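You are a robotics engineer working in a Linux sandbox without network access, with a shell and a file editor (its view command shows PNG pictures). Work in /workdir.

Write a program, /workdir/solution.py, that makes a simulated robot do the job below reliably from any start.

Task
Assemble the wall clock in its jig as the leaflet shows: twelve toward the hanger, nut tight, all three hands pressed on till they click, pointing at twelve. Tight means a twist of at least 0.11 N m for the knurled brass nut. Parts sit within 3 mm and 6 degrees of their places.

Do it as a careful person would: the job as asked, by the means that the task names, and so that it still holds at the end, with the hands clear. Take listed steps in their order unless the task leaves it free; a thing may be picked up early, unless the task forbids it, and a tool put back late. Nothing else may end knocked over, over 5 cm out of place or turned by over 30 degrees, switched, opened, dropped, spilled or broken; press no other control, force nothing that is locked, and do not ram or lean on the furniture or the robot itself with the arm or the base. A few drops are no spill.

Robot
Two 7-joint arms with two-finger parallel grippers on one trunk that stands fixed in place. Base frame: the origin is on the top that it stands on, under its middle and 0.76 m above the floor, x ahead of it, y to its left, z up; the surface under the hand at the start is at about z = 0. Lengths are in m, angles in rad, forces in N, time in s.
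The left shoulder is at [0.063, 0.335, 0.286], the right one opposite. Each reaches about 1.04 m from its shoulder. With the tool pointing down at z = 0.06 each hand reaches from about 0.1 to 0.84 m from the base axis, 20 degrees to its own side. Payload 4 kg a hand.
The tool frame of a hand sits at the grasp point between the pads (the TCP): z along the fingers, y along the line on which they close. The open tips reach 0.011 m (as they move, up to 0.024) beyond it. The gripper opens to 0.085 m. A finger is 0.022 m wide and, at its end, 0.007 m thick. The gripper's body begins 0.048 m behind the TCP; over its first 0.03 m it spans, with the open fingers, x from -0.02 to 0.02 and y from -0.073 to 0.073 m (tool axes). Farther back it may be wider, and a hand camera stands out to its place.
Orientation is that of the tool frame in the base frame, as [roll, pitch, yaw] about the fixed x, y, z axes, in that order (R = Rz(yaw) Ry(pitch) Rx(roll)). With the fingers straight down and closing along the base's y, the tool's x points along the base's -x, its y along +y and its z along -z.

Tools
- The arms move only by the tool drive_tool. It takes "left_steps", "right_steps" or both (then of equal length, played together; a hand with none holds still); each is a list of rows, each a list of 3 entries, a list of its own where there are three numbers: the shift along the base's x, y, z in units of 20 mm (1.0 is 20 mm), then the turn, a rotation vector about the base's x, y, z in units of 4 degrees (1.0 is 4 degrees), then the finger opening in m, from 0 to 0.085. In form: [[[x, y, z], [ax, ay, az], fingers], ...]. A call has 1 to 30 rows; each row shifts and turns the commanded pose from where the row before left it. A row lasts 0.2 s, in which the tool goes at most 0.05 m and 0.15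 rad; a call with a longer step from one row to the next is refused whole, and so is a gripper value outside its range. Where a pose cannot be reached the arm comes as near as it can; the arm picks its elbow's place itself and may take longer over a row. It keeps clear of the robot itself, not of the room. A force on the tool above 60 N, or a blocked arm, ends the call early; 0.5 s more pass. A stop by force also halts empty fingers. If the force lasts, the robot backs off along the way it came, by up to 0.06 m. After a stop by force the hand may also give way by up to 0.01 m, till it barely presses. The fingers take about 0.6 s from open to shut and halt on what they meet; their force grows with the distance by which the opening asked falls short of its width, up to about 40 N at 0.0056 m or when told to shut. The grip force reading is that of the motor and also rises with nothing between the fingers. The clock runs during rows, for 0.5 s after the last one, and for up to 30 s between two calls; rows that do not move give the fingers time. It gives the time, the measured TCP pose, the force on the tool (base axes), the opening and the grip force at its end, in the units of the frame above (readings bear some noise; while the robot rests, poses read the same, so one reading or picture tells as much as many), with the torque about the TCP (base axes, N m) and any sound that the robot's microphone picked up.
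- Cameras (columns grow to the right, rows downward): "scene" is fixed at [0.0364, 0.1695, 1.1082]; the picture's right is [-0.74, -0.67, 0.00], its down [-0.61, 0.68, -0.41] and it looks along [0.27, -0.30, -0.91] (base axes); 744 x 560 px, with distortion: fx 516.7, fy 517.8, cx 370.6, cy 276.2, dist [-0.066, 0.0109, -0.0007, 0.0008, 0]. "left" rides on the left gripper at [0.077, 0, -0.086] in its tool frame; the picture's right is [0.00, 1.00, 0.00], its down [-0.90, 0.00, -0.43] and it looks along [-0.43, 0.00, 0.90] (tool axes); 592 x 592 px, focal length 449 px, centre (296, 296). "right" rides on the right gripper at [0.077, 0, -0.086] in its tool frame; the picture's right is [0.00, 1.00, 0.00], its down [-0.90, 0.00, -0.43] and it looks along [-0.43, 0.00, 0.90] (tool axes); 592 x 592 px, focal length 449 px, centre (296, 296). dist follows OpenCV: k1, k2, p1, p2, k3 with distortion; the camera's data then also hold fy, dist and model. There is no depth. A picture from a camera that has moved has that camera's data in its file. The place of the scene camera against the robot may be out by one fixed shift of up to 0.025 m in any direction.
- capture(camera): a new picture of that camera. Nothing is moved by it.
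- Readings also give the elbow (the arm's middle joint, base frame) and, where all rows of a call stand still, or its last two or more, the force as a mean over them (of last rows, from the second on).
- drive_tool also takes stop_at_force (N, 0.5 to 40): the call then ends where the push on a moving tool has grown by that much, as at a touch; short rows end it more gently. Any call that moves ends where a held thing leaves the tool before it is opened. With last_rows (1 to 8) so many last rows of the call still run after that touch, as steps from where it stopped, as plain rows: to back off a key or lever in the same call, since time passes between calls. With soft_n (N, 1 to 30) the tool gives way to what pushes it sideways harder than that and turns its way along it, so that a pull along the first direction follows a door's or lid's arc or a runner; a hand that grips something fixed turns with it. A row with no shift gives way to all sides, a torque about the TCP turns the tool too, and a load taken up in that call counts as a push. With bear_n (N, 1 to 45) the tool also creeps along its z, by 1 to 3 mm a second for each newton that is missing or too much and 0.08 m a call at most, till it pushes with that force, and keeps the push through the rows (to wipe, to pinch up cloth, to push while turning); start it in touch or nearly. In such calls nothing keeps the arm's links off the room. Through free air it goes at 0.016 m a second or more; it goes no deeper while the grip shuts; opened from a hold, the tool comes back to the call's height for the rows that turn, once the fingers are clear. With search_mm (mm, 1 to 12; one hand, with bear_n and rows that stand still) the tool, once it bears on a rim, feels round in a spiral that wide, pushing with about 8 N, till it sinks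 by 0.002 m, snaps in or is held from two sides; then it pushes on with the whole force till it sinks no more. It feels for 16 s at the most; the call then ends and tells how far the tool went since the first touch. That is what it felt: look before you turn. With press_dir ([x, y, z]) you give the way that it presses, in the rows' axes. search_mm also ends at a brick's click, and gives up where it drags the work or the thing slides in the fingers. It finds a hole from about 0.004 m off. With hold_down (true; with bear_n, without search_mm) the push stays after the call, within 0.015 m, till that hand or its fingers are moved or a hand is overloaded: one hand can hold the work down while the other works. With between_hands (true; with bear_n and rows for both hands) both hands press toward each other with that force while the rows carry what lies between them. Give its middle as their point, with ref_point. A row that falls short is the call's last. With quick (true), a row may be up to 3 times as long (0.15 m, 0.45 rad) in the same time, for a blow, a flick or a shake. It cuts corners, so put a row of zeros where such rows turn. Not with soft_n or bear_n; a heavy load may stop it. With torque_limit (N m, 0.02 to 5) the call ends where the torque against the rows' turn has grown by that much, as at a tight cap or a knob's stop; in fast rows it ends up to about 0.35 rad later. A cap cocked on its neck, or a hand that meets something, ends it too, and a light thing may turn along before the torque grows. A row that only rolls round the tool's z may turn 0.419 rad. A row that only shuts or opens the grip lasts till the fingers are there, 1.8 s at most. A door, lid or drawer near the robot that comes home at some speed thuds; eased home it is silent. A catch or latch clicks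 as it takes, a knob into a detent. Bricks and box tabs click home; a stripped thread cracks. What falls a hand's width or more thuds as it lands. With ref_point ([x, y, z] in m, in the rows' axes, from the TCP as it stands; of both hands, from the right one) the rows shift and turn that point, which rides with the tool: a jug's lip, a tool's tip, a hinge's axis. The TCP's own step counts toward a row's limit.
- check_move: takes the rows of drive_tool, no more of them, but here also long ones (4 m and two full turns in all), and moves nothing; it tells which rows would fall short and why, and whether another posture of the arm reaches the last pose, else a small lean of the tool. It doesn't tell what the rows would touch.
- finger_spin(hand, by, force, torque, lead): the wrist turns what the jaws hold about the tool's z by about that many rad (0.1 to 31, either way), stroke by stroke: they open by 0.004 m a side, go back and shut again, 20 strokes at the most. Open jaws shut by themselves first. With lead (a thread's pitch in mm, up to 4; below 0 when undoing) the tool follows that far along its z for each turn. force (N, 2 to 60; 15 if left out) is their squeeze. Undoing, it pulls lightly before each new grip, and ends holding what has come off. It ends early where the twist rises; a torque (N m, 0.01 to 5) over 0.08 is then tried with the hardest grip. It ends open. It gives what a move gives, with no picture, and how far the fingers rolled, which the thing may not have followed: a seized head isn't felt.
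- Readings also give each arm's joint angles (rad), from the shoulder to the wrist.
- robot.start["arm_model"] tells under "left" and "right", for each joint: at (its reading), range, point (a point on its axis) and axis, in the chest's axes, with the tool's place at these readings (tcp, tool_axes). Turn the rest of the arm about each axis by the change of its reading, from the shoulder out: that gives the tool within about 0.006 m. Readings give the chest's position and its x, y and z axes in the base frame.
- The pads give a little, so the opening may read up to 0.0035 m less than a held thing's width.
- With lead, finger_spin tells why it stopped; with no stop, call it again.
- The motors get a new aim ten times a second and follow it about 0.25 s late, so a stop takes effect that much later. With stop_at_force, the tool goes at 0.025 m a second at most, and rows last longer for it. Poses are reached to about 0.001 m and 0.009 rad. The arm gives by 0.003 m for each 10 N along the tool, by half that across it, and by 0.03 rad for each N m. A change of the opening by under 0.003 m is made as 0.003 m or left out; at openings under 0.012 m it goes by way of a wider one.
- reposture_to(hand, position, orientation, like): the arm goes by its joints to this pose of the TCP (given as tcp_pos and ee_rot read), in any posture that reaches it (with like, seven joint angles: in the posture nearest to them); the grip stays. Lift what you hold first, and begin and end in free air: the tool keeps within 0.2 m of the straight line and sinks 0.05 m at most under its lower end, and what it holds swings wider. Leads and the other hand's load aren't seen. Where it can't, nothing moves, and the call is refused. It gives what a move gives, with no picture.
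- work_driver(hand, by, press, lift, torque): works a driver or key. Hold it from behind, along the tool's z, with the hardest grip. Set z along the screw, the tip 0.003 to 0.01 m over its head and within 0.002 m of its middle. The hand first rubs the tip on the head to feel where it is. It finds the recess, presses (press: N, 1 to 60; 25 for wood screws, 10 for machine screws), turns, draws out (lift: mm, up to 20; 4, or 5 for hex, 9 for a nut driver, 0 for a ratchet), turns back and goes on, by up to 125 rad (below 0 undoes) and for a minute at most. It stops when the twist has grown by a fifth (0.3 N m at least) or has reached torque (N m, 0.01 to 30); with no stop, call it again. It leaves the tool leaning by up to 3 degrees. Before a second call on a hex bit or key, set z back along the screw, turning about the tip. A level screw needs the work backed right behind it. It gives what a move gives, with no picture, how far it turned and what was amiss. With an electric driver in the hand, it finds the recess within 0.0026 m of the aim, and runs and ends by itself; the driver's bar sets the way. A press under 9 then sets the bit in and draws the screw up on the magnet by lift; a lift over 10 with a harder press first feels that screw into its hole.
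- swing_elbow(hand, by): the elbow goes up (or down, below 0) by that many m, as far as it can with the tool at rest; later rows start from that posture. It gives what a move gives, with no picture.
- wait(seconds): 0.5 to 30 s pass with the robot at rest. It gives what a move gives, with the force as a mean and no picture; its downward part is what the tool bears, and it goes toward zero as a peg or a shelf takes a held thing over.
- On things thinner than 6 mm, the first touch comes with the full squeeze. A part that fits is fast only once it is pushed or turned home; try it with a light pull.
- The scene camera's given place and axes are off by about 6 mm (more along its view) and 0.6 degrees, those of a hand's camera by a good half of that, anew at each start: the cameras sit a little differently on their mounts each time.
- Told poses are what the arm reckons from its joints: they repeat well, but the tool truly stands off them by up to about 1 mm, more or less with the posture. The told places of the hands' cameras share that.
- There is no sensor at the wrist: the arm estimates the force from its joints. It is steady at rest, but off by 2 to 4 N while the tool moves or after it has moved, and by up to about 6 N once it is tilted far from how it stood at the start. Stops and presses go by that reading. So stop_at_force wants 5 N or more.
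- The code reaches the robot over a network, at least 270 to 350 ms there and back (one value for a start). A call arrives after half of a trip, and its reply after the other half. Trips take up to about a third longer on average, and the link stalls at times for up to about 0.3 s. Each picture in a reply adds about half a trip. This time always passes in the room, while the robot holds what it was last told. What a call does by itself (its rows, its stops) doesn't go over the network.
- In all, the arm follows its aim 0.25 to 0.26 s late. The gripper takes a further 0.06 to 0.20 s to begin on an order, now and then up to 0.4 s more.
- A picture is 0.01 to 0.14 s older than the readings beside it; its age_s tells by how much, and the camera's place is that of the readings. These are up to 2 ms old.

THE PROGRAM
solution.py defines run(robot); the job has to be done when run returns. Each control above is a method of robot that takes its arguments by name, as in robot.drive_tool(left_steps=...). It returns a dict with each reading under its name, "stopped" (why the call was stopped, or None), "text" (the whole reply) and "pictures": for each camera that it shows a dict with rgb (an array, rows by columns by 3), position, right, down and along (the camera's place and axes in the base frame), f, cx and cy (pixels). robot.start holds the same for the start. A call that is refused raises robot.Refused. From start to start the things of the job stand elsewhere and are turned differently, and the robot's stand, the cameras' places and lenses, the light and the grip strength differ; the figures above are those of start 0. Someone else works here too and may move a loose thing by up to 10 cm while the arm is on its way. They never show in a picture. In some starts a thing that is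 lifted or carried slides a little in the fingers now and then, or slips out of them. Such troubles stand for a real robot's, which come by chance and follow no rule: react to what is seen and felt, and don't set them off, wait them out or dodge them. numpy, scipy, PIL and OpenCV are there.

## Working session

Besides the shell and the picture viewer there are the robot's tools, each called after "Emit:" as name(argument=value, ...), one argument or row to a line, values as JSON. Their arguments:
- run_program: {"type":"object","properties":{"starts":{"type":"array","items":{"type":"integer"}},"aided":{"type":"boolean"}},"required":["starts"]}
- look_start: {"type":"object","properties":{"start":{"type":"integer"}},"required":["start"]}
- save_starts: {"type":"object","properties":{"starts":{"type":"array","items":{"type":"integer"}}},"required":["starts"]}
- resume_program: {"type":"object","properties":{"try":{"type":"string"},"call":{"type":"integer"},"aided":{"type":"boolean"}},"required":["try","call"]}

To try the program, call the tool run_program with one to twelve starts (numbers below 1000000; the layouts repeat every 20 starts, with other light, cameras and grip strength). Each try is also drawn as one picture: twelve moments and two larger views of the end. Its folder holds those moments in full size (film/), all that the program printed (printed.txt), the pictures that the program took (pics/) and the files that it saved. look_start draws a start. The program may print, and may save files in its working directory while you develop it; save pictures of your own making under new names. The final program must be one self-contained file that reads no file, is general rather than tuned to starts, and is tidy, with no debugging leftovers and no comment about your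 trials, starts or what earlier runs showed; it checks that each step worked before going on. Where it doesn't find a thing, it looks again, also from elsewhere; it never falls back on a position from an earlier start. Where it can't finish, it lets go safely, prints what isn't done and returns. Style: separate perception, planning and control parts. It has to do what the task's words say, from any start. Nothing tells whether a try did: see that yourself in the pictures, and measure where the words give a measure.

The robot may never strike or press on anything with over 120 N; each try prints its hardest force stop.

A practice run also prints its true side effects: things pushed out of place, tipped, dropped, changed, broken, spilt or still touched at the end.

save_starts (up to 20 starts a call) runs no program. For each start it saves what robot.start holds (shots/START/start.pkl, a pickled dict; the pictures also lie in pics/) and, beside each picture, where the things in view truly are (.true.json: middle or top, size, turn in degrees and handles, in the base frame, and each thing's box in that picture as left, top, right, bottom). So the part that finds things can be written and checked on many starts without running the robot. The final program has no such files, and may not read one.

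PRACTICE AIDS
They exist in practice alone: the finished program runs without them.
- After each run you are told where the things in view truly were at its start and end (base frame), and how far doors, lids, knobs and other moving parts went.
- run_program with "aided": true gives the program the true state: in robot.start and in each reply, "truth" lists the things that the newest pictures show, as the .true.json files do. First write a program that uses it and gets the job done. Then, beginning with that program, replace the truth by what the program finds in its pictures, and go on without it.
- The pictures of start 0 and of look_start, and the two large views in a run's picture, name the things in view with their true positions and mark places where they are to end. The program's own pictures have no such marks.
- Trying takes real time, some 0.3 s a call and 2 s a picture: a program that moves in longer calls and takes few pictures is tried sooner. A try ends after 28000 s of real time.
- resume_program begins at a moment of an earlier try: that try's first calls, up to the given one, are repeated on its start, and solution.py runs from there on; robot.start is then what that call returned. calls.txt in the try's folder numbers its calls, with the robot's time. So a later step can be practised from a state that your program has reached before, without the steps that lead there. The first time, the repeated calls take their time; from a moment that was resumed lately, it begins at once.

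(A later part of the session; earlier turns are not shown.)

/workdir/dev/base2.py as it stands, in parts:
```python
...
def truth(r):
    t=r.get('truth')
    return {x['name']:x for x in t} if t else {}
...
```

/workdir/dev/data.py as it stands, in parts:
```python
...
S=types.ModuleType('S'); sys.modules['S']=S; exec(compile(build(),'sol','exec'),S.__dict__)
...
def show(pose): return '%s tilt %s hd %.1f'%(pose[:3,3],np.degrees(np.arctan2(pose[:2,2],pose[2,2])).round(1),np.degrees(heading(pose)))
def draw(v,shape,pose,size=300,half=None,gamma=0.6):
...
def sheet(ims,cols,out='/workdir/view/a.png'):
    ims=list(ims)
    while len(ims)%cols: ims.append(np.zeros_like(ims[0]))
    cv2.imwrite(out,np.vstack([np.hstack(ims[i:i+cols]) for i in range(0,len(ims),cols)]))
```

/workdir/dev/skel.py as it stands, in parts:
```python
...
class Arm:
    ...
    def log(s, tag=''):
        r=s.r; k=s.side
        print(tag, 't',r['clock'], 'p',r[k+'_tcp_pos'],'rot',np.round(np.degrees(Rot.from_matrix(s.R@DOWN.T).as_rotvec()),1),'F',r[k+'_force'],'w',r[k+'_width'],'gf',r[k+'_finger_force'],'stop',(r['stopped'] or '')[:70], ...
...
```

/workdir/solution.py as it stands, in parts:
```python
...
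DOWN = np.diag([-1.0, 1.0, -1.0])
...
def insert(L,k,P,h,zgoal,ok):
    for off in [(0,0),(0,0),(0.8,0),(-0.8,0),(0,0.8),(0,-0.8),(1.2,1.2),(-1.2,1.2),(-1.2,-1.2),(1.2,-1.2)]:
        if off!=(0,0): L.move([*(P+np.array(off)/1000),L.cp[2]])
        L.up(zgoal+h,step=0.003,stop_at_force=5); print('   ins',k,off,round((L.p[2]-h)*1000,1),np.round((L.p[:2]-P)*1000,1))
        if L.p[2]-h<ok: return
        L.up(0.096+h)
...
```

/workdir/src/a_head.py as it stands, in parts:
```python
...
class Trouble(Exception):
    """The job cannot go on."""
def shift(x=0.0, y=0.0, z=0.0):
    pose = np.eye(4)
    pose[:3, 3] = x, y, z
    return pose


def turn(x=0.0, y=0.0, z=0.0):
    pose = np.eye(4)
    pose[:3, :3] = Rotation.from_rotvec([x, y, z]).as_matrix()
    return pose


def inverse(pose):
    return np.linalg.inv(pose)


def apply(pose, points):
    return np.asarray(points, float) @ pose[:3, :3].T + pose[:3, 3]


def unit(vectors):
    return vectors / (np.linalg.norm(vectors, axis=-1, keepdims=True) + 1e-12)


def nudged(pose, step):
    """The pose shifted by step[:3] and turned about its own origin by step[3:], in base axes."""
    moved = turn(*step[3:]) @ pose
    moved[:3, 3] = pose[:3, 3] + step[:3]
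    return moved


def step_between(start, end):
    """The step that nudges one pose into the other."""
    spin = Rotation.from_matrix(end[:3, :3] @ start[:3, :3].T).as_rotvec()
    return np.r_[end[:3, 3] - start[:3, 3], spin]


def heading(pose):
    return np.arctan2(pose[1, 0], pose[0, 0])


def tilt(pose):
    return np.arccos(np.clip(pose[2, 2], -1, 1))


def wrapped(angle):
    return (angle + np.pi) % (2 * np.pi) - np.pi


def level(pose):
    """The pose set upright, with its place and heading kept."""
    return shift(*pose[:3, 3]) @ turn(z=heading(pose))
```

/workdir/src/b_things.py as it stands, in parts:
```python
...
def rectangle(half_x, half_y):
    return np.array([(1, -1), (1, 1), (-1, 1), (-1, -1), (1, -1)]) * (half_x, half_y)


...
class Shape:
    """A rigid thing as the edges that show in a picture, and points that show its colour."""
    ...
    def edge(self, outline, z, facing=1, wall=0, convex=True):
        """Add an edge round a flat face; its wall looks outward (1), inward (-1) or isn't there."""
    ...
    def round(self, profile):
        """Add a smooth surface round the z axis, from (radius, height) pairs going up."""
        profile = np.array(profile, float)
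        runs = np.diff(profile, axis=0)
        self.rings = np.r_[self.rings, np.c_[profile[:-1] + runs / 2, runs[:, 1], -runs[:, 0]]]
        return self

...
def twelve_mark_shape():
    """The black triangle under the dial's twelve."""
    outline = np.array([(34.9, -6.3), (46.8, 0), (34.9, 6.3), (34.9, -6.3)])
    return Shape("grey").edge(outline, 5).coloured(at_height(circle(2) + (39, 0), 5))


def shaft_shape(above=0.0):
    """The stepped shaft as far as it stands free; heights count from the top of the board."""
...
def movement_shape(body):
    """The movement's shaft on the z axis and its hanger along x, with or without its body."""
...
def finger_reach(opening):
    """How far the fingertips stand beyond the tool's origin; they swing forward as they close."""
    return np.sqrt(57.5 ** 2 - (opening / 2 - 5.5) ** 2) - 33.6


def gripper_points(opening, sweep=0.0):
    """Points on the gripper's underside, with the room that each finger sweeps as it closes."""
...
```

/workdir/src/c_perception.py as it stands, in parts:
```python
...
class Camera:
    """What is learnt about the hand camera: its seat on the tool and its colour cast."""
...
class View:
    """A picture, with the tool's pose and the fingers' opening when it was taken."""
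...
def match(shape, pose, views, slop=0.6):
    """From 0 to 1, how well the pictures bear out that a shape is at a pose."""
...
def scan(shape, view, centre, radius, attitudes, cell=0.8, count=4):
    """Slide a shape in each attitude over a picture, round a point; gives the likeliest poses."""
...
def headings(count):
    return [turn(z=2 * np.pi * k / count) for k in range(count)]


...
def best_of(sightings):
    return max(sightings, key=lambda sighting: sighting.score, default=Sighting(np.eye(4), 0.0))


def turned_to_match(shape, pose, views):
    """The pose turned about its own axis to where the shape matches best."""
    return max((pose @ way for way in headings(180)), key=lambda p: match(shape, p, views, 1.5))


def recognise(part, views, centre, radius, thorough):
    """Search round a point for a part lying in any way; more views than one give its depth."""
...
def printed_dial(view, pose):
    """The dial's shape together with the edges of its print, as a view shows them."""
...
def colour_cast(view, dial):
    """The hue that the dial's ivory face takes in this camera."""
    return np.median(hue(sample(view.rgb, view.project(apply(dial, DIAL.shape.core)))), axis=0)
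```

```bash
cd /workdir; cat > src/d_planning.py <<'E'
# ======================================================================================
# Planning: where to look from, how to grip, which way to go
# ======================================================================================

HEADING_RANGE = (-25 * DEGREE, 215 * DEGREE)    # what the wrist reaches with the elbow at ease


def tool_pose(place, bearing, lean=(0.0, 0.0)):
    """The tool pointing down, turned by a bearing, then leant about the base's x and y."""
    return shift(*place) @ turn(*lean) @ turn(z=bearing) @ DOWN


def lean_of(axis):
    """The turn about x and y that brings the vertical onto an axis."""
    return unit(np.cross(UP, axis))[:2] * np.arccos(np.clip(axis[2], -1, 1))


def bearing_and_lean(tool):
    lean = lean_of(-tool[:3, 2])
    middle = np.mean(HEADING_RANGE)
    return middle + wrapped(heading(turn(*-lean) @ tool @ DOWN) - middle), lean


def within_reach(tool):
    return HEADING_RANGE[0] <= bearing_and_lean(tool)[0] <= HEADING_RANGE[1]


class Scene:
    """Where things are believed to be. A part that is held or lost has no pose."""

    def __init__(self, movement):
        self.board = movement
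        self.movement = movement
        self.poses = {}

    def seat(self, part):
        return self.movement @ shift(z=part.seat)

    def on_shaft(self, pose):
        x, y, z = apply(inverse(self.movement), pose[:3, 3])
        return np.hypot(x, y) < 2.5 and z < SHAFT_TOP and tilt(pose) < 25 * DEGREE

    def relief(self, without=None):
        return Relief(self, without)


class Relief:
    """A map of how high things stand on and round the board."""
    HALF = np.array([260, 460])

    def __init__(self, scene, without):
        self.to_board = inverse(scene.board)
        self.widened = {}
        self.heights = np.full(2 * self.HALF + 1, -BOARD_TOP, np.float32)
        x, y = np.indices(self.heights.shape) - self.HALF[:, None, None]
        blocks = [((0, 0), BOARD_HALF, 0), ((0, 0), (37, 37), 14), ((0, 0), (28, 28), 17), ((40, 0), (15, 9), 17)]
        posts = [((0, 0), 4, 36), ((0, 0), 2.6, 42), ((0, 0), 1.8, SHAFT_TOP)]
        for part in PARTS:
            posts += [(part.peg[:2], part.foot, part.peg[2]), (part.peg[:2], 2.5 if part.kind == "hand" else 4, 19)]
            if part.kind == "hand":
                blocks.append(((part.peg[0] + 25, part.peg[1]), (3, 8), 18.5))
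        areas = [((abs(x - a) <= dx) & (abs(y - b) <= dy), top) for (a, b), (dx, dy), top in blocks]
        areas += [(np.hypot(x - a, y - b) <= radius, top) for (a, b), radius, top in posts]
        for area, top in areas:
            self.heights[area] = np.maximum(self.heights[area], top)
        for part, pose in scene.poses.items():
            if part is not without:
                cells, tops = self.cells(apply(pose, part.shape.skin))
                np.maximum.at(self.heights, cells, tops)

    def cells(self, points):
        local = apply(self.to_board, points)
        return tuple(np.clip(np.rint(local[:, :2]).astype(int) + self.HALF, 0, 2 * self.HALF).T), local[:, 2]

    def overlap(self, points, margin):
        """How far the points have to rise to clear all that lies within a margin beside them."""
        if margin not in self.widened:
            disc = cv2.getStructuringElement(cv2.MORPH_ELLIPSE, (2 * margin + 1,) * 2)
            self.widened[margin] = cv2.dilate(self.heights, disc)
        cells, heights = self.cells(points)
        return float((self.widened[margin][cells] - heights).max())

    def floor(self, place):
        return place[2] + self.overlap(np.array([place]), 0)


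def viewpoint(camera, target, height, bearing, slant):
    """The upright tool pose whose camera sees a target from a height, so far off the vertical."""
    tool = tool_pose((0, 0, 0), bearing)
    eye = target + apply(turn(z=bearing), (-height * np.tan(slant), 0, height))
    return shift(*(eye - apply(tool, camera.mount[:3, 3]))) @ tool


def plan_route(start, goal, points, relief, margin, via=()):
    """Tool poses, a short step apart, that take the given points over everything on the way."""
    states = [np.r_[tool[:3, 3], np.hstack(bearing_and_lean(tool))] for tool in (start, goal)]
    corners = np.array([states[0][:2], *via, states[1][:2]])
    along = np.r_[0, np.cumsum(np.linalg.norm(np.diff(corners, axis=0), axis=1) + 1e-6)]
    spacing = 1.7 * margin
    change = states[1] - states[0]
    count = int(np.ceil(max(along[-1] / spacing, np.linalg.norm(change[3:]) / 0.12, 1)))
    shares = np.linspace(0, 1, count + 1)
    path = []
    for share in shares:
        state = states[0] + share * change
        place = [np.interp(share * along[-1], along, corners[:, k]) for k in (0, 1)]
        path.append(tool_pose((*place, state[2]), state[3], state[4:]))
    lowest = np.array([p[2, 3] + relief.overlap(apply(p, points), margin) + 0.7 * margin for p in path])
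    apart = np.abs(np.subtract.outer(range(count + 1), range(count + 1)))
    lowest = (lowest - spacing * np.maximum(apart - 1, 0)).max(1)
    return [shift(z=max(0.0, low - p[2, 3])) @ p for p, low in zip(path, lowest)] + [goal]


def lane(scene, part, place):
    """Corners that lead a part from the pegs to the jig along the free strip between the pegs."""
    y = apply(inverse(scene.board), place)[1]
    if part is DIAL or y > -125:
        return []
    x = -22 if part.kind == "hand" else 20
    return list(apply(scene.board, [(x, y + 8, 0), (x, -112, 0)])[:, :2])


def mounting_pose(part, held, seat):
    """The tool pose that puts a held part on its seat, or None if that grip doesn't allow it."""
    tool = seat @ inverse(held)
    if part.kind == "ring":
        tool = seat @ turn(z=heading(seat) - bearing_and_lean(tool)[0]) @ inverse(held)
    askew = np.linalg.norm(bearing_and_lean(tool)[1]) > (25 if part is DIAL else 12) * DEGREE
    off_pads = part is not DIAL and abs(held[0, 3]) > 9.5
    return None if askew or off_pads or not within_reach(tool) else tool


@dataclass
class Grasp:
    tool: np.ndarray
    width: float            # of what lies between the pads
    spare: float            # how far the tool may stay higher and still grip
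    cost: float
    site: np.ndarray        # the point of the part that comes between the pads
    by_faces: bool = False
    opening: float = FULL_OPENING


def rim_grasps(part, pose):
    """Grips across the dial's rim."""
    for angle, flip in itertools.product(np.arange(0, 360, 15) * DEGREE, (0, np.pi)):
        rim = pose @ turn(z=angle) @ shift(0, -72.5, part.bite)
        tool = rim @ turn(z=flip) @ DOWN @ shift(z=-finger_reach(part.width))
        cost = 2 * abs(wrapped(angle + flip)) + flip + 0.1 * (rim[2, 3] < pose[2, 3])
        yield Grasp(tool, part.width, 3.0, cost, apply(turn(z=angle), (0, -72.5, 9)))


def pinch_grasps(part, pose):
    """Grips on a ring or a hand: across its wall or its blade or, where it stands on edge, by its faces."""
    axis, blade = pose[:3, 2] * np.sign(pose[2, 2]), pose[:3, 0]
    leans = [np.zeros(2)]
    if 8 * DEGREE < np.arccos(min(axis[2], 1)) < 50 * DEGREE:
        leans.append(unit(lean_of(axis)) * min(np.linalg.norm(lean_of(axis)), 30 * DEGREE))
    first = heading(pose) if part.kind == "hand" else 0.0
    sites = [(0, part.width)] + [(17, 5), (27, 5)] * (part.kind == "hand")
    for lean, k, (x, width) in itertools.product(leans, range(36), sites):
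        frame = tool_pose((0, 0, 0), first + k * 10 * DEGREE, lean)
        across = abs(frame[:3, 1] @ axis)
        by_faces = across > np.cos(35 * DEGREE)
        crossed = part.kind == "hand" and abs(frame[:3, 1] @ blade) > np.sin(12 * DEGREE)
        if crossed or not (by_faces or across < np.sin(18 * DEGREE)):
            continue
        site = np.array([x, 0, 5 if x else part.height / 2])
        if by_faces:
            width, depth, spare = (2 if x else part.height), 1.0, 0.25 * width
        elif x:
            depth, spare = 3.0, 2.0
        else:
            depth, spare = part.height / 2 - part.bite, min(part.height - part.bite - 1.0, 3.0)
        for offset in (0, 3.5, -3.5, 7, -7):
            tool = shift(*apply(pose, site)) @ frame @ shift(offset, 0, depth - finger_reach(width))
            cost = (0.5 * abs(bearing_and_lean(tool)[0]) + 0.25 * abs(offset) + 10 * across * (not by_faces)
                    + 4 * np.linalg.norm(lean) + 0.2 * x)
            yield Grasp(tool, width, spare, cost, site, by_faces)


def gripped(grasp, pose):
    """The part's pose in the tool's frame once the pads have squared and centred it."""
    held = inverse(grasp.tool) @ pose
    site, axis = apply(held, grasp.site), held[:3, 2]
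    squared = np.sign(axis[1]) * np.eye(3)[1] if grasp.by_faces else unit(axis * (1, 0, 1))
    held = turn(*unit(np.cross(axis, squared)) * np.arccos(min(axis @ squared, 1))) @ held
    return shift(*(site * (1, 0, 1) - apply(held, grasp.site))) @ held


def plan_grasp(scene, part, pose, failed=()):
    """The best grip that clears everything round a part and differs from those that failed."""
    relief = scene.relief(without=part)
    options = [g for g in (rim_grasps if part is DIAL else pinch_grasps)(part, pose) if within_reach(g.tool)]
    for grasp in options:
        grasp.cost += 8 * (mounting_pose(part, gripped(grasp, pose), scene.seat(part)) is None)
        grasp.cost += sum(3 for other in failed if np.linalg.norm(step_between(other, grasp.tool) * [1, 1, 1, 15, 15, 15]) < 3)
    best = None
    for grasp in sorted(options, key=lambda g: g.cost):
        if best and best.cost <= grasp.cost:
            break
        for gap, margin, cost in [(7, 3, 0), (4, 2, 1), (2.5, 1, 3), (2, 0, 7)]:
            opening = max(grasp.width + 2 * gap, 13.0)
            sweep = (opening - grasp.width) / 2 - margin
            points = apply(grasp.tool @ shift(z=finger_reach(grasp.width) - finger_reach(opening)),
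                           gripper_points(opening, sweep))
            rise = max(0.0, relief.overlap(points, margin) + 0.2)
            cost += grasp.cost + 0.5 * rise
            if rise <= grasp.spare and (best is None or cost < best.cost):
                best = Grasp(shift(z=rise) @ grasp.tool, grasp.width, grasp.spare - rise, cost,
                             grasp.site, grasp.by_faces, opening)
    return best


def plan_set_down(scene, part, held, tool, opening):
    """The tool pose that lays a held part on a free spot, as nearly upright and straight as it can."""
    def awkwardness(frame):
        lying = frame @ held
        askew = 0 if part.kind == "ring" else abs(wrapped(heading(lying) - heading(scene.board)))
        bearing, lean = bearing_and_lean(frame)
        flat = np.arccos(min(abs(lying[2, 2]), 1)) if part.kind == "ring" else tilt(lying)
        return 4 * flat + askew + 0.2 * abs(bearing) + np.linalg.norm(lean)

    leans = [np.array(lean) * DEGREE for lean in itertools.product(range(-42, 43, 6), repeat=2) if np.hypot(*lean) < 43]
    bearings = np.arange(*HEADING_RANGE, 5 * DEGREE)
    frame = min((tool_pose((0, 0, 0), b, lean) for b in bearings for lean in leans), key=awkwardness)
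    load = apply(frame @ held, part.shape.skin[::5])
    points = np.r_[apply(frame, gripper_points(opening)), load]
    relief = scene.relief()

    def resting(spot):
        place = apply(scene.board, (*spot, 0)) - load.mean(0) * (1, 1, 0)
        return shift(*place) @ shift(z=relief.overlap(points + place, 2)) @ frame

    def unfitness(spot):
        pose = resting(spot)
        crowding = sum(max(0.0, relief.overlap(points + pose[:3, 3], margin)) > 1 for margin in (8, 14, 20))
        return (10 * abs(pose[2, 3] + load[:, 2].min() - BOARD_TOP) + 100 * crowding
                + 0.2 * np.linalg.norm(pose[:2, 3] - tool[:2, 3]))

    return resting(min(itertools.product(range(-50, 51, 5), range(-260, 261, 5)), key=unfitness))


E
cat > src/e_control.py <<'E'
# ======================================================================================
# Control: the arms
# ======================================================================================

class Setback(Exception):
    """A step went wrong, and the part has to be looked for again."""


def read_pose(reply, side):
    pose = shift(*1000 * np.array(reply[side + "_tcp_pos"]))
    pose[:3, :3] = Rotation.from_euler("xyz", reply[side + "_ee_rot"]).as_matrix()
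    return pose


def reposture(robot, side, pose, joints):
    return robot.reposture_to(hand=side, position=(pose[:3, 3] / 1000).tolist(), like=list(joints),
                              orientation=Rotation.from_matrix(pose[:3, :3]).as_euler("xyz").tolist())


def stow_right_arm(robot):
    """Raise the idle arm out of the way, near its own shoulder's line."""
    model = robot.start["arm_model"]["right"]
    joints = np.array(robot.start["right_joint angles"])
    joints[1:6] = 0.1 * np.sign(joints[1]), joints[0] - 0.12, 1.0, 0.0, 1.55
    pose = shift(*1000 * np.array(model["tcp"]))
    pose[:3, :3] = np.array(model["tool_axes"]).T
    for axis, point, change in reversed(list(zip(model["axis"], model["point"], joints - model["at"]))):
        pivot = shift(*1000 * np.array(point))
        pose = pivot @ turn(*change * np.array(axis)) @ inverse(pivot) @ pose
    chest = shift(*1000 * np.array(robot.start["chest position"]))
    chest[:3, :3] = np.array(robot.start["chest axes"]).T
    reposture(robot, "right", chest @ pose, joints.tolist())


class Arm:
    """The working arm. Poses are reckoned from the hand camera's told place, which is the steadier reading."""
    HOME = tool_pose((250, 80, 320), 0)
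    HOME_JOINTS = (0.8, 0.2, 0, 1.6, 0, 1.3, 2.3)

    def __init__(self, robot):
        self.robot = robot
        self.reply = robot.start
        self.opening = FULL_OPENING
        self.datum = 0.0        # added to heights so that they agree with the board's top as felt
        self.offsets = []       # from the tool's own reading to the one by the camera
        self.aim = self.pose    # the pose last commanded
        self.settled = False    # at rest in free air after a move long enough to be followed

    @property
    def pose(self):
        offset = np.mean(self.offsets, axis=0) if self.offsets else np.zeros(3)
        return shift(*offset) @ shift(z=self.datum) @ read_pose(self.reply, "left")

    @property
    def width(self):
        return 1000 * self.reply["left_width"]

    def set_datum(self, change):
        self.datum += change
        self.aim = shift(z=change) @ self.aim

    def photograph(self, camera):
        picture = self.robot.capture(camera="left")["pictures"]["left"]
        told = shift(*1000 * np.array(picture["position"]))
        told[:3, :3] = Rotation.from_matrix(np.c_[picture["right"], picture["down"], picture["along"]]).as_matrix()
        tool = told @ inverse(CAMERA_MOUNT)
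        if self.settled or not self.offsets:
            self.offsets.append(tool[:3, 3] - read_pose(self.reply, "left")[:3, 3])
            gain = 0.3 if len(self.offsets) > 1 else 1.0
            self.aim = nudged(self.aim, gain * step_between(self.aim, shift(z=self.datum) @ tool))
            self.settled = False
        return View(picture, shift(z=self.datum) @ tool, self.width, camera)

    def go_home(self):
        self.reply = reposture(self.robot, "left", self.HOME, self.HOME_JOINTS)
        self.aim = self.pose

    def drive(self, steps, **options):
        """Play steps as rows; returns why the robot stopped early, or None."""
        for first in range(0, len(steps), 30):
            batch = steps[first:first + 30]
            rows = [[(s[:3] / 20).tolist(), (s[3:] / (4 * DEGREE)).tolist(), self.opening / 1000] for s in batch]
            self.reply = self.robot.drive_tool(left_steps=rows, **options)
            for step in batch:
                self.aim = nudged(self.aim, step)
            if self.reply["stopped"]:
                return self.reply["stopped"]
        return None

    def steps_through(self, path, stride):
        steps = []
        for start, end in zip([self.aim, *path], path):
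            step = step_between(start, end)
            count = int(np.ceil(max(np.linalg.norm(step[:3]) / stride, np.linalg.norm(step[3:]) / 0.14) - 0.01))
            steps += [step / max(count, 1)] * count
        return steps or [np.zeros(6)]

    def follow(self, path, stride):
        """Go through poses in free air, by so many mm a row at most."""
        steps = self.steps_through(path, stride)
        stopped = self.drive(steps)
        miss = step_between(self.aim, self.pose)
        if stopped or np.linalg.norm(miss[:3]) > 5 or np.linalg.norm(miss[3:]) > 0.05:
            self.aim = self.pose
            raise Setback(stopped or "the arm fell short")
        self.settled = np.linalg.norm(steps[-1][:3]) > 2

    def feel(self, goal, force, stride=3.0):
        """Go straight toward a pose till something is touched; returns how far short of it the tool is."""
        way = unit(goal[:3, 3] - self.aim[:3, 3])
        stopped = self.drive(self.steps_through([goal], stride), stop_at_force=force)
        short = (goal[:3, 3] - self.pose[:3, 3]) @ way
        self.settled = False
        if stopped:
            self.aim = shift(*-short * way) @ goal
        return short

    def grip(self, opening):
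        self.opening = float(np.clip(opening, 0, FULL_OPENING))
        self.drive([np.zeros(6)] * 2)
        if 0 < self.opening < 12:
            self.opening = self.width

    def heard_click(self):
        return any(word in line for line in self.reply["text"].splitlines() if line.startswith("heard")
                   for word in ("snap", "click"))

    def screw(self, angle, pitch, torque):
        """Turn what is between the jaws; returns whether the twist rose to the torque."""
        self.reply = self.robot.finger_spin(hand="left", by=angle, lead=pitch, torque=torque)
        self.aim, self.opening, self.settled = self.pose, self.width, False
        return "twist" in (self.reply["stopped"] or "")


E
cat > src/f_job.py <<'E'
# ======================================================================================
# The job: looking, handling, and the leaflet's steps with their checks
# ======================================================================================

SEEN = 0.33                 # the match from which a part counts as seen
NUT_TORQUE = 0.16           # N m
THREAD_PITCH = 1.0
THREAD_START = 32.0         # height of the nut's underside before it is turned
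AIM_OFFSETS = [(0, 0), (0.7, 0), (-0.7, 0), (0, 0.7), (0, -0.7), (1.5, 0), (-1.5, 0),
               (0.8, 1.2), (-0.8, -1.2), (-0.8, 1.2), (0.8, -1.2), (2.4, 0), (-2.4, 0)]


class Lookout:
    """Takes the camera to where things are, and keeps the scene up to date."""

    def __init__(self, arm):
        self.arm = arm
        self.camera = Camera()
        self.scene = None
        self.shapes = {part: part.shape for part in PARTS}

    def look(self):
        return self.arm.photograph(self.camera)

    def travel(self, goal, opening):
        """Move the empty hand, well clear of everything."""
        points = np.r_[gripper_points(self.arm.opening), gripper_points(opening)]
        route = plan_route(self.arm.aim, goal, points, self.scene.relief(), 16)
        self.arm.follow(route[:1], 30) if route[0][2, 3] > self.arm.aim[2, 3] + 3 else None
        self.arm.opening = opening
        self.arm.follow(route, 36)

    def look_at(self, target, height, bearing=0.0, slant=14.0):
        goal = viewpoint(self.camera, np.array(target), height, bearing * DEGREE, slant * DEGREE)
        rise = self.scene.relief().overlap(apply(goal, gripper_points(FULL_OPENING)), 16) + 12
        self.travel(shift(z=max(rise, 0)) @ goal, FULL_OPENING)
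        return self.look()

    def survey(self):
        """Find the jig and the parts, and calibrate the camera and the tool's height on the way."""
        self.scene = scene = Scene(self.find_jig())
        scene.poses = {part: scene.board @ shift(*part.peg) for part in PARTS}
        self.touch_board()
        views = self.calibrate()
        self.measure_movement()
        dial = fit(DIAL.shape, scene.poses[DIAL], views, (8, 8, 8, 1, 1), 8)
        dial = fit(DIAL.shape, dial.pose, views, (8, 8, 8, 1, 1), 2).pose
        mark = twelve_mark_shape()
        twelve = fit(mark, turned_to_match(mark, dial, views[:2]), views, (0.01, 0.01, 0.01, 0.01, 5))
        if twelve.score < SEEN:
            raise Trouble("the dial's twelve was not found")
        scene.poses[DIAL] = twelve.pose
        self.shapes[DIAL] = printed_dial(views[0], twelve.pose)
        self.camera.cast = colour_cast(views[0], twelve.pose)
        tray = self.look_at(apply(scene.board, (0, -190, 10)), 260)
        outline = Shape(spacing=6).edge(rectangle(*BOARD_HALF), 0, 1, 1)
        scene.board = level(fit(outline, scene.movement, [views[0], tray], (0.3, 0.3, 0.1, 0.01, 2), 6).pose)
        scene.poses.update({part: scene.board @ shift(*part.peg) for part in PARTS if part is not DIAL})

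    def find_jig(self):
        shape = movement_shape(body=True)
        for x, y in [(0, 0), (0, -150), (0, 150), (90, 0), (-70, 0)]:
            if x or y:
                self.arm.follow([shift(x, y) @ Arm.HOME], 36)
            view = self.look()
            centre = (view.pose[0, 3] + 100, view.pose[1, 3], BOARD_TOP)
            guesses = scan(shape, view, centre, 150, headings(48), 1.0, 6)
            movement = best_of([fit(shape, guess, [view], (5, 5, 3, 0.1, 10)) for guess in guesses])
            if movement.score > 0.45:
                return shift(z=BOARD_TOP - movement.pose[2, 3]) @ level(movement.pose)
        raise Trouble("the movement was not found")

    def touch_board(self):
        """Feel the board's top beside the jig with the shut fingers, as the datum for all heights."""
        touch = tool_pose(apply(self.scene.board, (10, -80, finger_reach(0))), 0)
        self.travel(shift(z=30) @ touch, 0)
        for start, stride in [(10, 3), (4, 1)]:
            self.arm.follow([shift(z=start) @ touch], 10)
            short = self.arm.feel(shift(z=-12) @ touch, 5, stride)
            if short < 1:
                raise Trouble("the board is not where it was seen")
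            self.arm.set_datum(12 - short)
        self.arm.follow([shift(z=30) @ touch], 10)

    def calibrate(self):
        """Look at the dial from several sides till the views agree; returns them."""
        for _ in range(3):
            dial = self.search(DIAL, self.scene.poses[DIAL][:3, 3], sure=False).pose
            face = shift(*dial[:3, 3]) @ shift(z=5)
            self.scene.poses[DIAL] = level(dial)
            views = [self.look_at(face[:3, 3], *stance) for stance in
                     [(230, 10, 11), (165, 15, 4), (165, 0, 24), (165, 60, 22), (165, 110, 8), (230, 130, 20)]]
            face, disagreement = calibrate(self.camera, views, face)
            if disagreement < 0.2:
                self.scene.poses[DIAL] = face @ shift(z=-5)
                return views
            self.camera.mount = CAMERA_MOUNT
        raise Trouble("the camera could not be calibrated")

    def measure_movement(self):
        """Place the shaft and the hanger exactly; their known height settles the camera's."""
        scene, shape = self.scene, movement_shape(body=False)
        target = apply(scene.movement, (8, 0, 25))
        views = [self.look_at(target, 140, *stance) for stance in [(90, 27), (45, 0), (0, 27)]]
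        guesses = [shift(*guess[:2, 3], BOARD_TOP + z) @ turn(z=heading(scene.movement))
                   for guess in scan(movement_shape(body=True), views[1], scene.movement[:3, 3], 20,
                                     [turn(z=heading(scene.movement))], 0.8, 1) for z in range(-12, 13, 3)]
        found = best_of([fit(shape, guess, views, (5, 5, 3, 0.01, 3)) for guess in guesses])
        if found.score < SEEN:
            raise Trouble("the shaft was not found")
        correction = shift(z=BOARD_TOP - found.pose[2, 3])
        self.camera.mount = inverse(correction) @ self.camera.mount
        scene.poses[DIAL] = correction @ scene.poses[DIAL]
        scene.board = scene.movement = correction @ level(found.pose)

    def measure_shaft(self, above):
        """Place the shaft anew from two sides, since the movement has some play in the jig."""
        scene, shape = self.scene, shaft_shape(above)
        views = [self.look_at(apply(scene.movement, (0, 0, 40)), 125, bearing, 30) for bearing in (90, 0)]
        found = best_of([fit(shape, scene.movement @ shift(x, y), views, (1.5, 1.5, 0.3, 0.01, 0.01), 0.8)
                         for x, y in itertools.product((-0.8, 0, 0.8), repeat=2)])
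        if found.score > 0.3:
            scene.movement = shift(*(found.pose - scene.movement)[:2, 3]) @ scene.movement
        return views

    def identify(self, part, views, centre, radius, thorough):
        found = recognise(part, views, np.array(centre), radius, thorough)
        if self.shapes[part] is part.shape:
            return found
        shape = self.shapes[part]
        return fit(shape, turned_to_match(shape, found.pose, views), views, (3, 3, 3, 3, 3))

    def confirm(self, part, pose, views):
        """The part's pose refined, if the views show it about where it is believed to be."""
        guesses = [pose @ shift(*s) for s in [(0, 0, 0), (0, 0, 2.5), (2, 0, 0), (-2, 0, 0)]]
        if part.kind == "hand":
            guesses += [pose @ turn(0, 6 * DEGREE, a * DEGREE) for a in (-5, 0, 5)]
        found = best_of([fit(self.shapes[part], guess, views, (2, 2, 0.7, 2, 6), 2.5) for guess in guesses])
        return found if match(self.shapes[part], found.pose, views[-1:]) > SEEN else None

    def inspect(self, part, place):
        """Look closely at a place from three sides; gives the part's likeliest pose there, and the views."""
        height = 260 if part is DIAL else 170
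        views = [self.look_at(place, height, *stance) for stance in [(0, 0), (150, 22), (60, 22)]]
        return self.identify(part, views, place, 45 if part.kind == "hand" else 20, True), views

    def search(self, part, near, sure=True):
        """Look for a part round a place, and then further and further off."""
        scene = self.scene
        spots = apply(scene.board, [(x, y, 10) for x in (0, -130, 110) for y in range(-300, 301, 150)])
        spots = [near, *sorted(spots, key=lambda spot: np.linalg.norm(spot - near))]
        for bearing, spot in itertools.product((0, 90), spots):
            view = self.look_at((*spot[:2], BOARD_TOP + 10), 330 if part is DIAL else 260, bearing)
            relief, candidates = scene.relief(without=part), []
            for x, y in itertools.product((-45, 45), (-90, 0, 90)):
                centre = apply(turn(z=bearing * DEGREE), (x, y, 0)) + spot
                centre[2] = BOARD_TOP + 10 if relief.floor(centre) > BOARD_TOP - 1 else 10
                candidates.append(self.identify(part, [view], centre, 50, False))
            candidates.sort(key=lambda candidate: -candidate.score)
            if not sure and candidates[0].score > 0.5:
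                return candidates[0]
            for candidate in candidates[:2]:
                if sure and candidate.score > 0.28:
                    found, self.views = self.inspect(part, apply(candidate.pose, part.shape.core).mean(0))
                    if found.score > SEEN:
                        return found
        raise Trouble(f"the {part.name} was not found")

    def find(self, part, near=None):
        """Bring a part's pose in the scene up to date; returns the views that show it."""
        pose = self.scene.poses.get(part)
        found = None
        if pose is not None:
            near = apply(pose, part.shape.core).mean(0)
            self.views = [self.look_at(near, 230 if part is DIAL else 150, np.degrees(self.arm_bearing(part)))]
            found = self.confirm(part, pose, self.views)
        if found is None:
            self.scene.poses.pop(part, None)
            found = self.search(part, self.arm.aim[:3, 3] if near is None else near)
        self.scene.poses[part] = found.pose
        return self.views

    def arm_bearing(self, part):
        return 0.0

    def check_held(self, part, held):
        """Where a held part is in the tool's frame now: it may have slid in the fingers."""
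        view, shape = self.look(), self.shapes[part]
        found = fit(shape, view.tool @ held, [view], (1.0, 1.0, 0.4, 2.5, 4), 1.5)
        slid = best_of([fit(shape, view.tool @ nudged(held, np.r_[x, 0, 0, 0, pitch * DEGREE, 0]), [view],
                            (3, 1.0, 1.5, 8, 4))
                        for x in (-7, -3.5, 0, 3.5, 7) for pitch in (-16, 0, 16)])
        if slid.score > found.score + 0.08:
            found = slid
        return inverse(view.tool) @ found.pose if found.score > 0.25 else held


class Assembler:
    """Carries out the leaflet's steps."""

    def __init__(self, robot):
        self.robot = robot
        self.arm = Arm(robot)
        self.eyes = Lookout(self.arm)
        self.load = None        # the part in the fingers, its pose in the tool's frame and its width
        self.done = []

    @property
    def scene(self):
        return self.eyes.scene

    def assemble(self):
        stow_right_arm(self.robot)
        self.arm.go_home()
        self.eyes.survey()
        for part in PARTS:
            self.fit_part(part)
            self.done.append(part)

    def fit_part(self, part):
        failed = []
        for _ in range(12):
            try:
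                views = self.eyes.find(part)
                if self.in_place(part):
                    if self.fasten(part):
                        return
                    continue
                self.pick(part, views, failed)
                self.mount(part)
            except Setback as setback:
                print(f"{part.name}: {setback}; trying again")
                self.recover(part)
        raise Trouble(f"the {part.name} could not be fitted")

    def in_place(self, part):
        pose = self.scene.poses[part]
        error = step_between(self.scene.seat(part), pose)
        straight = part.kind == "ring" or abs(error[5]) < 3 * DEGREE
        return self.scene.on_shaft(pose) and straight and error[2] < (8 if part is NUT else 3.5)

    def holding(self):
        return self.load is not None and self.arm.width > max(self.load[2] - 2.5, 1.0)

    def require_hold(self):
        if not self.holding():
            raise Setback("it left the fingers")

    def pick(self, part, views, failed):
        arm, scene = self.arm, self.scene
        grasp = plan_grasp(scene, part, scene.poses[part], failed)
        if grasp is None:
            raise Trouble(f"the {part.name} lies where the fingers can't get at it")
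        self.eyes.travel(grasp.tool @ shift(z=-part.height - 12), grasp.opening)
        found = self.eyes.confirm(part, scene.poses[part], [*views, self.eyes.look()])
        if found is None or np.linalg.norm((found.pose - scene.poses[part])[:3, 3]) > 3:
            raise Setback("it is no longer where it was")
        grasp.tool = shift(*apply(found.pose, grasp.site) - apply(scene.poses[part], grasp.site)) @ grasp.tool
        scene.poses[part] = found.pose
        failed.append(grasp.tool)
        arm.follow([grasp.tool @ shift(z=-part.height - 5)], 8)
        if arm.feel(grasp.tool, 5) > grasp.spare + 0.5:
            raise Setback("the fingers met something")
        grasp.tool = arm.pose
        arm.grip(part.width - 4 if part is GASKET and not grasp.by_faces else 0)
        if not grasp.width - 3.5 < arm.width < grasp.width + 3.5 or arm.width < 0.6:
            raise Setback("the fingers missed it")
        self.load = part, gripped(grasp, scene.poses.pop(part)), arm.width
        self.lift(3)
        self.require_hold()
        failed.pop()

    def loaded_points(self):
        part, held, width = self.load
        return np.r_[gripper_points(width), apply(held, part.shape.skin[::11 if part is DIAL else 3])]

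    def lift(self, clearance):
        """Draw the held part slowly up off whatever it sits on."""
        rise = self.scene.relief().overlap(apply(self.arm.aim, self.loaded_points()), 2) + clearance
        self.arm.follow([shift(z=max(rise, clearance)) @ self.arm.aim], 5)

    def carry(self, goal, via=()):
        self.arm.follow(plan_route(self.arm.aim, goal, self.loaded_points(), self.scene.relief(), 7, via), 12)
        self.require_hold()

    def review_hold(self):
        part, held, width = self.load
        self.load = part, self.eyes.check_held(part, held), width
        return self.load[1]

    def mount(self, part):
        """Take the held part down the shaft and let it go there; a grip unfit for that ends on the board."""
        arm, scene = self.arm, self.scene
        goal = mounting_pose(part, self.review_hold(), scene.seat(part))
        hover = shift(z=SHAFT_TOP + 6 - part.seat)
        if goal is not None:
            self.carry(hover @ goal, lane(scene, part, arm.aim[:3, 3]))
        for offset in AIM_OFFSETS:
            if goal is not None:
                goal = mounting_pose(part, self.review_hold(), scene.seat(part))
            if goal is None:
                break
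            goal = shift(*offset) @ goal
            if np.linalg.norm(step_between(arm.aim, hover @ goal)) > 0.3:
                arm.follow([shift(z=-1.5) @ hover @ goal], 5)
            short = arm.feel(shift(z=0.6) @ goal, 5)
            self.require_hold()
            if short + 0.6 < part.slack:
                return self.release()
            arm.follow([hover @ goal], 6)
            self.require_hold()
        self.set_down()

    def set_down(self):
        part, held, width = self.load
        goal = plan_set_down(self.scene, part, held, self.arm.aim, width + 8)
        self.carry(shift(z=12) @ goal)
        self.arm.feel(shift(z=0.5) @ goal, 5)
        self.release()

    def release(self):
        part, held, width = self.load
        pose = self.arm.pose @ held
        self.arm.grip(max(width + 9, 15))
        self.load = None
        self.scene.poses[part] = pose
        self.back_off()

    def back_off(self):
        self.arm.follow([self.arm.aim @ shift(z=-22)], 10)

    def recover(self, part):
        """After a setback, get the fingers empty and clear."""
        if self.holding():
            self.lift(5)
            self.set_down()
        elif self.load is not None:
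            self.load = None
            self.back_off()
        else:
            self.arm.grip(min(max(self.arm.width + 6, self.arm.opening), FULL_OPENING))
            self.back_off()

    def fasten(self, part):
        """Finish a part that lies in its place on the shaft; returns whether that worked."""
        if part is DIAL:
            self.eyes.measure_shaft(25)
        if part is NUT:
            return self.tighten_nut()
        if part.kind == "hand":
            return self.press_hand(part)
        return True

    def tighten_nut(self):
        arm, scene = self.arm, self.scene
        height = scene.poses[NUT][2, 3] - scene.seat(NUT)[2, 3]
        grip = tool_pose(apply(scene.seat(NUT), (0, 0, height + NUT.bite + finger_reach(NUT.width))), 100 * DEGREE)
        self.eyes.travel(shift(z=22) @ grip, NUT.width + 12)
        if arm.feel(grip, 5) > 2:
            raise Setback("the fingers met something")
        tight = False
        for _ in range(5):
            tight = arm.screw(4 * np.pi, THREAD_PITCH, NUT_TORQUE)
            if tight or arm.pose[2, 3] - finger_reach(NUT.width) < scene.seat(NUT)[2, 3] + 1.5:
                break
        self.back_off()
        views = self.eyes.measure_shaft(36)
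        found = self.eyes.confirm(NUT, scene.seat(NUT), views)
        if found is not None:
            scene.poses[NUT] = found.pose
        return tight and found is not None and found.pose[2, 3] < scene.seat(NUT)[2, 3] + 1.5

    def press_hand(self, part):
        """Press on the hub with the fingertips, either side of the shaft, till the hand clicks."""
        arm, scene = self.arm, self.scene
        top = part.shape.skin[:, 2].max() + (2 if part is SECOND else 0)
        home = tool_pose(apply(scene.seat(part), (0, 0, top + finger_reach(8))), heading(scene.movement))
        self.eyes.travel(shift(z=SHAFT_TOP + 12 - part.seat) @ home, 20)
        arm.grip(0 if part is SECOND else 8)
        arm.feel(home, 5)
        clicked = arm.heard_click()
        for force in (24, 34):
            if not clicked:
                arm.feel(shift(z=-force * 0.6) @ home, force, 1.0)
                clicked = arm.heard_click()
        self.back_off()
        if clicked:
            scene.poses[part] = scene.seat(part)
        return clicked

    def withdraw(self):
        """Leave the hand empty, open and well above the work."""
        if self.scene is not None:
            if self.holding():
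                self.set_down()
            self.eyes.travel(tool_pose(apply(self.scene.board, (0, 0, 220)), 0), FULL_OPENING)


def run(robot):
    assembler = Assembler(robot)
    try:
        assembler.assemble()
    except (Trouble, Setback, robot.Refused) as trouble:
        print("Stopped:", trouble)
    try:
        assembler.withdraw()
    except (Setback, robot.Refused) as trouble:
        print("Could not withdraw the hand:", trouble)
    missing = [part.name for part in PARTS if part not in assembler.done]
    print("Not fitted: " + ", ".join(missing) if missing else "The clock is assembled.")
E
cat > dev/tail.py <<'E'


# ---------------------------------------------------------------- development logging
import pickle, time, traceback
np.set_printoptions(precision=1, suppress=True, linewidth=250)
_TN={'gasket':'rubber gasket','dial':'berry clock dial','washer':'steel washer','nut':'knurled brass nut','hour hand':'hour hand','minute hand':'minute hand','second hand':'second hand'}
_HUB={'hour hand':17.5,'minute hand':28,'second hand':28.5}
_LOG=[]; _TRUTH={}; _CTX={'clock':0,'pics':0}
def _show(p): return '%s t%s h%.1f'%(p[:3,3],np.degrees(np.arctan2(p[:2,2],p[2,2])).round(),np.degrees(heading(p)))
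def _say(*a): print('[%d c%d p%d]'%(_CTX['clock'],len(_LOG),_CTX['pics']),*a)
class _Spy:
    def __init__(s,r): s._r=r; s.start=r.start; s.Refused=r.Refused
    def __getattr__(s,n):
        def f(**kw):
            r=getattr(s._r,n)(**kw); keep={k:v for k,v in r.items() if k!='pictures'}
            keep['pictures']={k:dict(v,rgb=cv2.imencode('.png',v['rgb'])[1]) for k,v in (r.get('pictures') or {}).items()}
            _CTX['pics']+=len(keep['pictures']); _CTX['clock']=r.get('clock',_CTX['clock']); _LOG.append((n,kw,keep))
            for t in r.get('truth') or []: _TRUTH[t['name']]=t
            if n!='capture':
                ex=[l for l in r['text'].split('\n') if not l.startswith(('left_','right_','chest','clock','left joints','right joints','stopped'))]
                if ex or (r['stopped'] and 'as much as was asked' not in r['stopped']): _say('  !!',n,r['stopped'],ex,r['left_tcp_pos'],r['left_width'],np.round(r['left_joint angles'],1) if n=='finger_spin' else '')
            return r
        return f
def _wrap(owner,name,fn):
    old=getattr(owner,name) if owner is not None else globals()[name]
    def new(*a,**k):
        r=old(*a,**k)
        try: fn(r,*a,**k)
        except Exception: traceback.print_exc()
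        return r
    setattr(owner,name,new) if owner is not None else globals().__setitem__(name,new)
def _tr(part):
    t=_TRUTH.get(_TN[part.name])
    if not t or 'foot_top_z' not in t: return ''
    a=np.radians(t['yaw']+90); c=np.array(t['centre'][:2])*1000-_HUB.get(part.name,0)*np.array([np.cos(a),np.sin(a)])
    return ' TRUE %s z%.0f h%.0f t%s'%(c,t['foot_top_z'][0]*1000,t['yaw']+90,t['tilt'])
exec(open('/dev/null').read()) if 0 else None
E
cat > dev/hooks.py <<'E'
_wrap(Lookout,'survey',lambda r,s:_say('survey mov',_show(s.scene.movement),'board h%.2f'%np.degrees(heading(s.scene.board)),'datum %.2f'%s.arm.datum,'mount',(s.camera.mount-CAMERA_MOUNT)[:3,3],'off',np.mean(s.arm.offsets,0),'cast',s.camera.cast*100))
_wrap(None,'calibrate',lambda r,*a:r[1]>0.1 and _say('calib %.3f'%r[1]))
_wrap(Lookout,'measure_shaft',lambda r,s,a:_say('shaft',s.scene.movement[:2,3]))
_wrap(Lookout,'confirm',lambda r,s,p,pose,v:_say(' confirm',p.name,len(v),(_show(r.pose)+' %.2f'%r.score) if r else None,_tr(p)) if (not r or len(v)==1 or p is NUT) else None)
_wrap(Lookout,'inspect',lambda r,s,p,pl:_say(' inspect',p.name,_show(r[0].pose),'%.2f'%r[0].score,_tr(p)))
_wrap(Lookout,'check_held',lambda r,s,p,h:np.linalg.norm(step_between(h,r)*[1,1,1,20,20,20])>0.8 and _say(' held',p.name,step_between(h,r)[:3],np.degrees(step_between(h,r)[3:]),_tr(p)))
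_wrap(None,'plan_grasp',lambda r,sc,p,*a:(not r or r.cost>0.5) and _say(' grasp',p.name,r and (r.tool[:3,3],np.degrees(np.hstack(bearing_and_lean(r.tool))),'cost %.1f open %.0f spare %.1f'%(r.cost,r.opening,r.spare),r.site,r.by_faces)))
_wrap(Arm,'feel',lambda r,s,g,f,*a:r>1 and _say('  feel',f,'short %.1f'%r,'F',s.reply['left_force']))
_wrap(None,'plan_set_down',lambda r,sc,p,h,*a:_say(' set down',_show(r@h),np.degrees(np.hstack(bearing_and_lean(r)))))
_run=run
def run(robot):
    try: _run(_Spy(robot))
    except Exception: traceback.print_exc(file=__import__('sys').stdout)
    _say('end cpu %.0f'%time.process_time())
    pickle.dump((dict(robot.start,pictures={}),_LOG),open('log.pkl','wb'))
E
sed -i '/exec(open/d' dev/tail.py
cat > dev/mk.sh <<'E'
#!/bin/bash
cd /workdir
if [ "$1" = final ]; then cat src/*.py > solution.py; else cat src/*.py dev/tail.py $@ dev/hooks.py > solution.py; fi
python -m py_compile solution.py && wc -l solution.py
E
chmod +x dev/mk.sh; dev/mk.sh; python - <<'E'
import sys; sys.path.insert(0,'/workdir/dev')
from data import *
import time
sc=Scene(shift(305,30,40)); sc.poses={p:sc.board@shift(*p.peg) for p in PARTS}; sc.poses[DIAL]=sc.poses[DIAL]@turn(z=35*DEGREE)
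t=time.time(); sc.relief(); print(time.time()-t)
for p in PARTS:
    t=time.time(); g=plan_grasp(sc,p,sc.poses[p]); h=gripped(g,sc.poses[p]); m=mounting_pose(p,h,sc.seat(p))
    print(p.name,g.tool[:3,3],np.degrees(np.hstack(bearing_and_lean(g.tool))),g.cost,g.opening,g.spare,h[:3,3],m[:3,3],'%.2f'%(time.time()-t))
    if p is MINUTE:
        t=time.time(); r=plan_set_down(sc,p,h,g.tool,22); print(show(r@h),time.time()-t)
    sc.poses[p]=sc.seat(p)
E
```

```text
1449 solution.py
0.26715564727783203
gasket [ 357.  -105.    74.4] [ 0.  0. -0.] 0.0 46 2.5 [ 0.   0.  22.4] [305.   30.   79.4] 0.35
dial [346.6 170.6  79.8] [35.  0. -0.] 0.0 20 3.0 [ 0.  72.5 29.8] [305.  -42.5  89.8] 0.21
washer [ 357.  -170.    74.6] [ 0.  0. -0.] 0.0 36 2.0 [ 0.   0.  22.6] [305.   30.   87.6] 0.28
nut [ 357.  -232.    75.7] [ 0.  0. -0.] 0.0 34 3.0 [ 0.   0.  25.7] [305.   30.   92.7] 0.19
hour hand [ 243.  -105.    79.3] [ 0.  0. -0.] 0.0 28 3.0 [ 0.   0.  25.3] [305.   30.  101.3] 0.17
minute hand [ 243.  -169.    79.3] [ 0.  0. -0.] 0.0 28 3.0 [ 0.   0.  25.3] [305.   30.  107.3] 0.17
[232.5 140.   40. ] tilt [0. 0.] hd 0.0 2.3661932945251465
second hand [ 243.  -232.    79.3] [ 0.  0. -0.] 0.0 28 3.0 [ 0.   0.  25.3] [305.   30.  113.3] 0.28
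```

Emit:
run_program(
  starts=[113],
  aided=true,
)

```text
start 113: the program ran to its end; ended at 61 s after 31 calls; force stops 0; side effects: none; picture: runs/014_start113/film.png
truly, at the start (base frame, m): rubber gasket middle [0.357, -0.105, 0.054], turned -90.0 degrees; berry clock dial middle [0.305, 0.23, 0.057], turned -55.0 degrees; steel washer middle [0.357, -0.17, 0.053], turned -90.0 degrees; knurled brass nut middle [0.357, -0.232, 0.054], turned -90.0 degrees; hour hand middle [0.261, -0.105, 0.057], turned -90.0 degrees; minute hand middle [0.271, -0.169, 0.057], turned -90.0 degrees; second hand middle [0.272, -0.232, 0.058], turned -90.0 degrees; drying box plug middle [0.42, -0.548, 0.16], turned -180.0 degrees; press screw middle [0.72, 0.22, 0.203], turned to 0.0 degrees (shut 0.0, open 1620.0); drying box door middle [0.501, -0.176, 0.127], turned to 0.0 degrees (shut 0.0, open 110.0); leaflet middle [0.63, -0.215, 0.373], turned -90.0 degrees; press ram middle [0.72, 0.2, 0.101], slid to 0.0 (shut 0.0, open 0.036); press plate middle [0.72, 0.2, 0.069], slid to -0.0 (shut 0.0, open 0.014); drying box knob middle [0.494, -0.354, 0.08], turned to -35.0 degrees (shut -35.0, open 35.0); clock movement middle [0.318, 0.03, 0.066], turned -90.0 degrees; clock work board middle [0.305, 0.03, 0.03], turned -90.0 degrees
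truly, at the end (base frame, m): rubber gasket middle [0.357, -0.105, 0.054], turned -90.0 degrees; berry clock dial middle [0.305, 0.23, 0.057], turned -55.0 degrees; knurled brass nut middle [0.357, -0.232, 0.054], turned -90.0 degrees; hour hand middle [0.261, -0.105, 0.057], turned -90.0 degrees; minute hand middle [0.271, -0.169, 0.057], turned -90.0 degrees; second hand middle [0.272, -0.232, 0.058], turned -90.0 degrees; clock movement middle [0.318, 0.03, 0.066], turned -90.0 degrees; clock work board middle [0.305, 0.03, 0.03], turned -90.0 degrees; leaflet middle [0.63, -0.215, 0.373], turned -90.0 degrees; drying box door middle [0.501, -0.176, 0.127], turned to 0.0 degrees (shut 0.0, open 110.0)
truly, parts that move: press screw turns from 0 (shut) to 1620 (open) degrees: 0 at the start, 0 to 0 on the way, 0 at the end; drying box door turns from 0 (shut) to 110 (open) degrees: 0 at the start, 0 to 0 on the way, 0 at the end; press ram slides from 0 (shut) to 36 (open) mm: 0 at the start, 0 to 0 on the way, 0 at the end; press plate slides from 0 (shut) to 14 (open) mm: -0 at the start, -0 to -0 on the way, -0 at the end; drying box knob turns from -35 (shut) to 35 (open) degrees: -35 at the start, -35 to -35 on the way, -35 at the end
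[14 c6 p1]   feel 5 short 11.7 F [-0.7, 0.4, 0.2]
[18 c8 p1]   feel 5 short 11.9 F [-0.7, 0.5, 0.9]
Stopped: the dial's twelve was not found
Not fitted: gasket, dial, washer, nut, hour hand, minute hand, second hand
[60 c31 p11] end cpu 14
```

```bash
cd /workdir; wc -l src/*; cat > dev/replay.py <<'E'
from data import *
class End(Exception): pass
class Fake:
    class Refused(Exception): pass
    def __init__(s,run,upto=None):
        s.start,s.log=pickle.load(open(glob.glob('/workdir/runs/%s/log.pkl'%run)[0],'rb')); s.i=0; s.upto=upto or len(s.log); s.truth={}
    def __getattr__(s,n):
        def f(**kw):
            if s.i>=s.upto or s.log[s.i][0]!=n: raise End('%d %s'%(s.i,n))
            r=dict(s.log[s.i][2]); s.i+=1
            r['pictures']={k:dict(v,rgb=cv2.imdecode(v['rgb'],1)) for k,v in r['pictures'].items()}
            for t in r.get('truth') or []: s.truth[t['name']]=t
            return r
        return f
def replay(run,upto=None,check=False):
    """Re-run the current sources on a recorded try. Returns assembler, views."""
    R=Fake(run,upto); A=S.Assembler(R); V=[]
    old=A.arm.photograph
    def ph(c):
        v=old(c); v.name='p%d c%d'%(len(V)+1,R.i); v.truth=dict(R.truth); V.append(v); return v
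    A.arm.photograph=ph
    try: A.assemble()
    except (End,S.Trouble,S.Setback) as e: print('replay ended:',repr(e))
    return A,V
def views(run):
    """Calibrated views of a recorded try, whatever the sources now do after the survey."""
    R=Fake(run); A=S.Assembler(R)
    try: S.stow_right_arm(R); A.arm.go_home(); A.eyes.survey()
    except Exception as e: print('survey',repr(e))
    V=[None]; w=85
    for i,(n,kw,r) in enumerate(R.log):
        w=r.get('left_width',w/1000)*1000
        if n=='capture':
            p=r['pictures']['left']; told=shift(*1000*np.array(p['position'])); told[:3,:3]=Rotation.from_matrix(np.c_[p['right'],p['down'],p['along']]).as_matrix()
            V.append((p,shift(z=A.arm.datum)@told@inverse(CAMERA_MOUNT),w,r.get('truth')))
    def get(k):
        p,T,w,t=V[k]; v=View(dict(p,rgb=cv2.imdecode(p['rgb'],1)),T,w,A.eyes.camera); v.name='p%d'%k; v.truth={x['name']:x for x in t or []}; return v
    return A,get
E
cat > dev/t8.py <<'E'
from replay import *
A,V=replay('014_start113'); sc=A.eyes.scene; print(show(sc.movement),show(sc.poses[DIAL]),A.eyes.camera.mount[:3,3])
sheet([draw(v,DIAL.shape,sc.poses[DIAL]) for v in V[1:8]]+[draw(v,movement_shape(False),sc.movement) for v in V[8:]],5)
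E
python dev/t8.py
```

```text
   75 src/a_head.py
  213 src/b_things.py
  323 src/c_perception.py
  243 src/d_planning.py
  134 src/e_control.py
  410 src/f_job.py
 1398 total
replay ended: Trouble("the dial's twelve was not found")
[305.2  28.1  40. ] tilt [0. 0.] hd -0.1 [311.  231.4  50.6] tilt [0. 0.] hd 0.0 [ 81.1  -1.2 -93.1]
```

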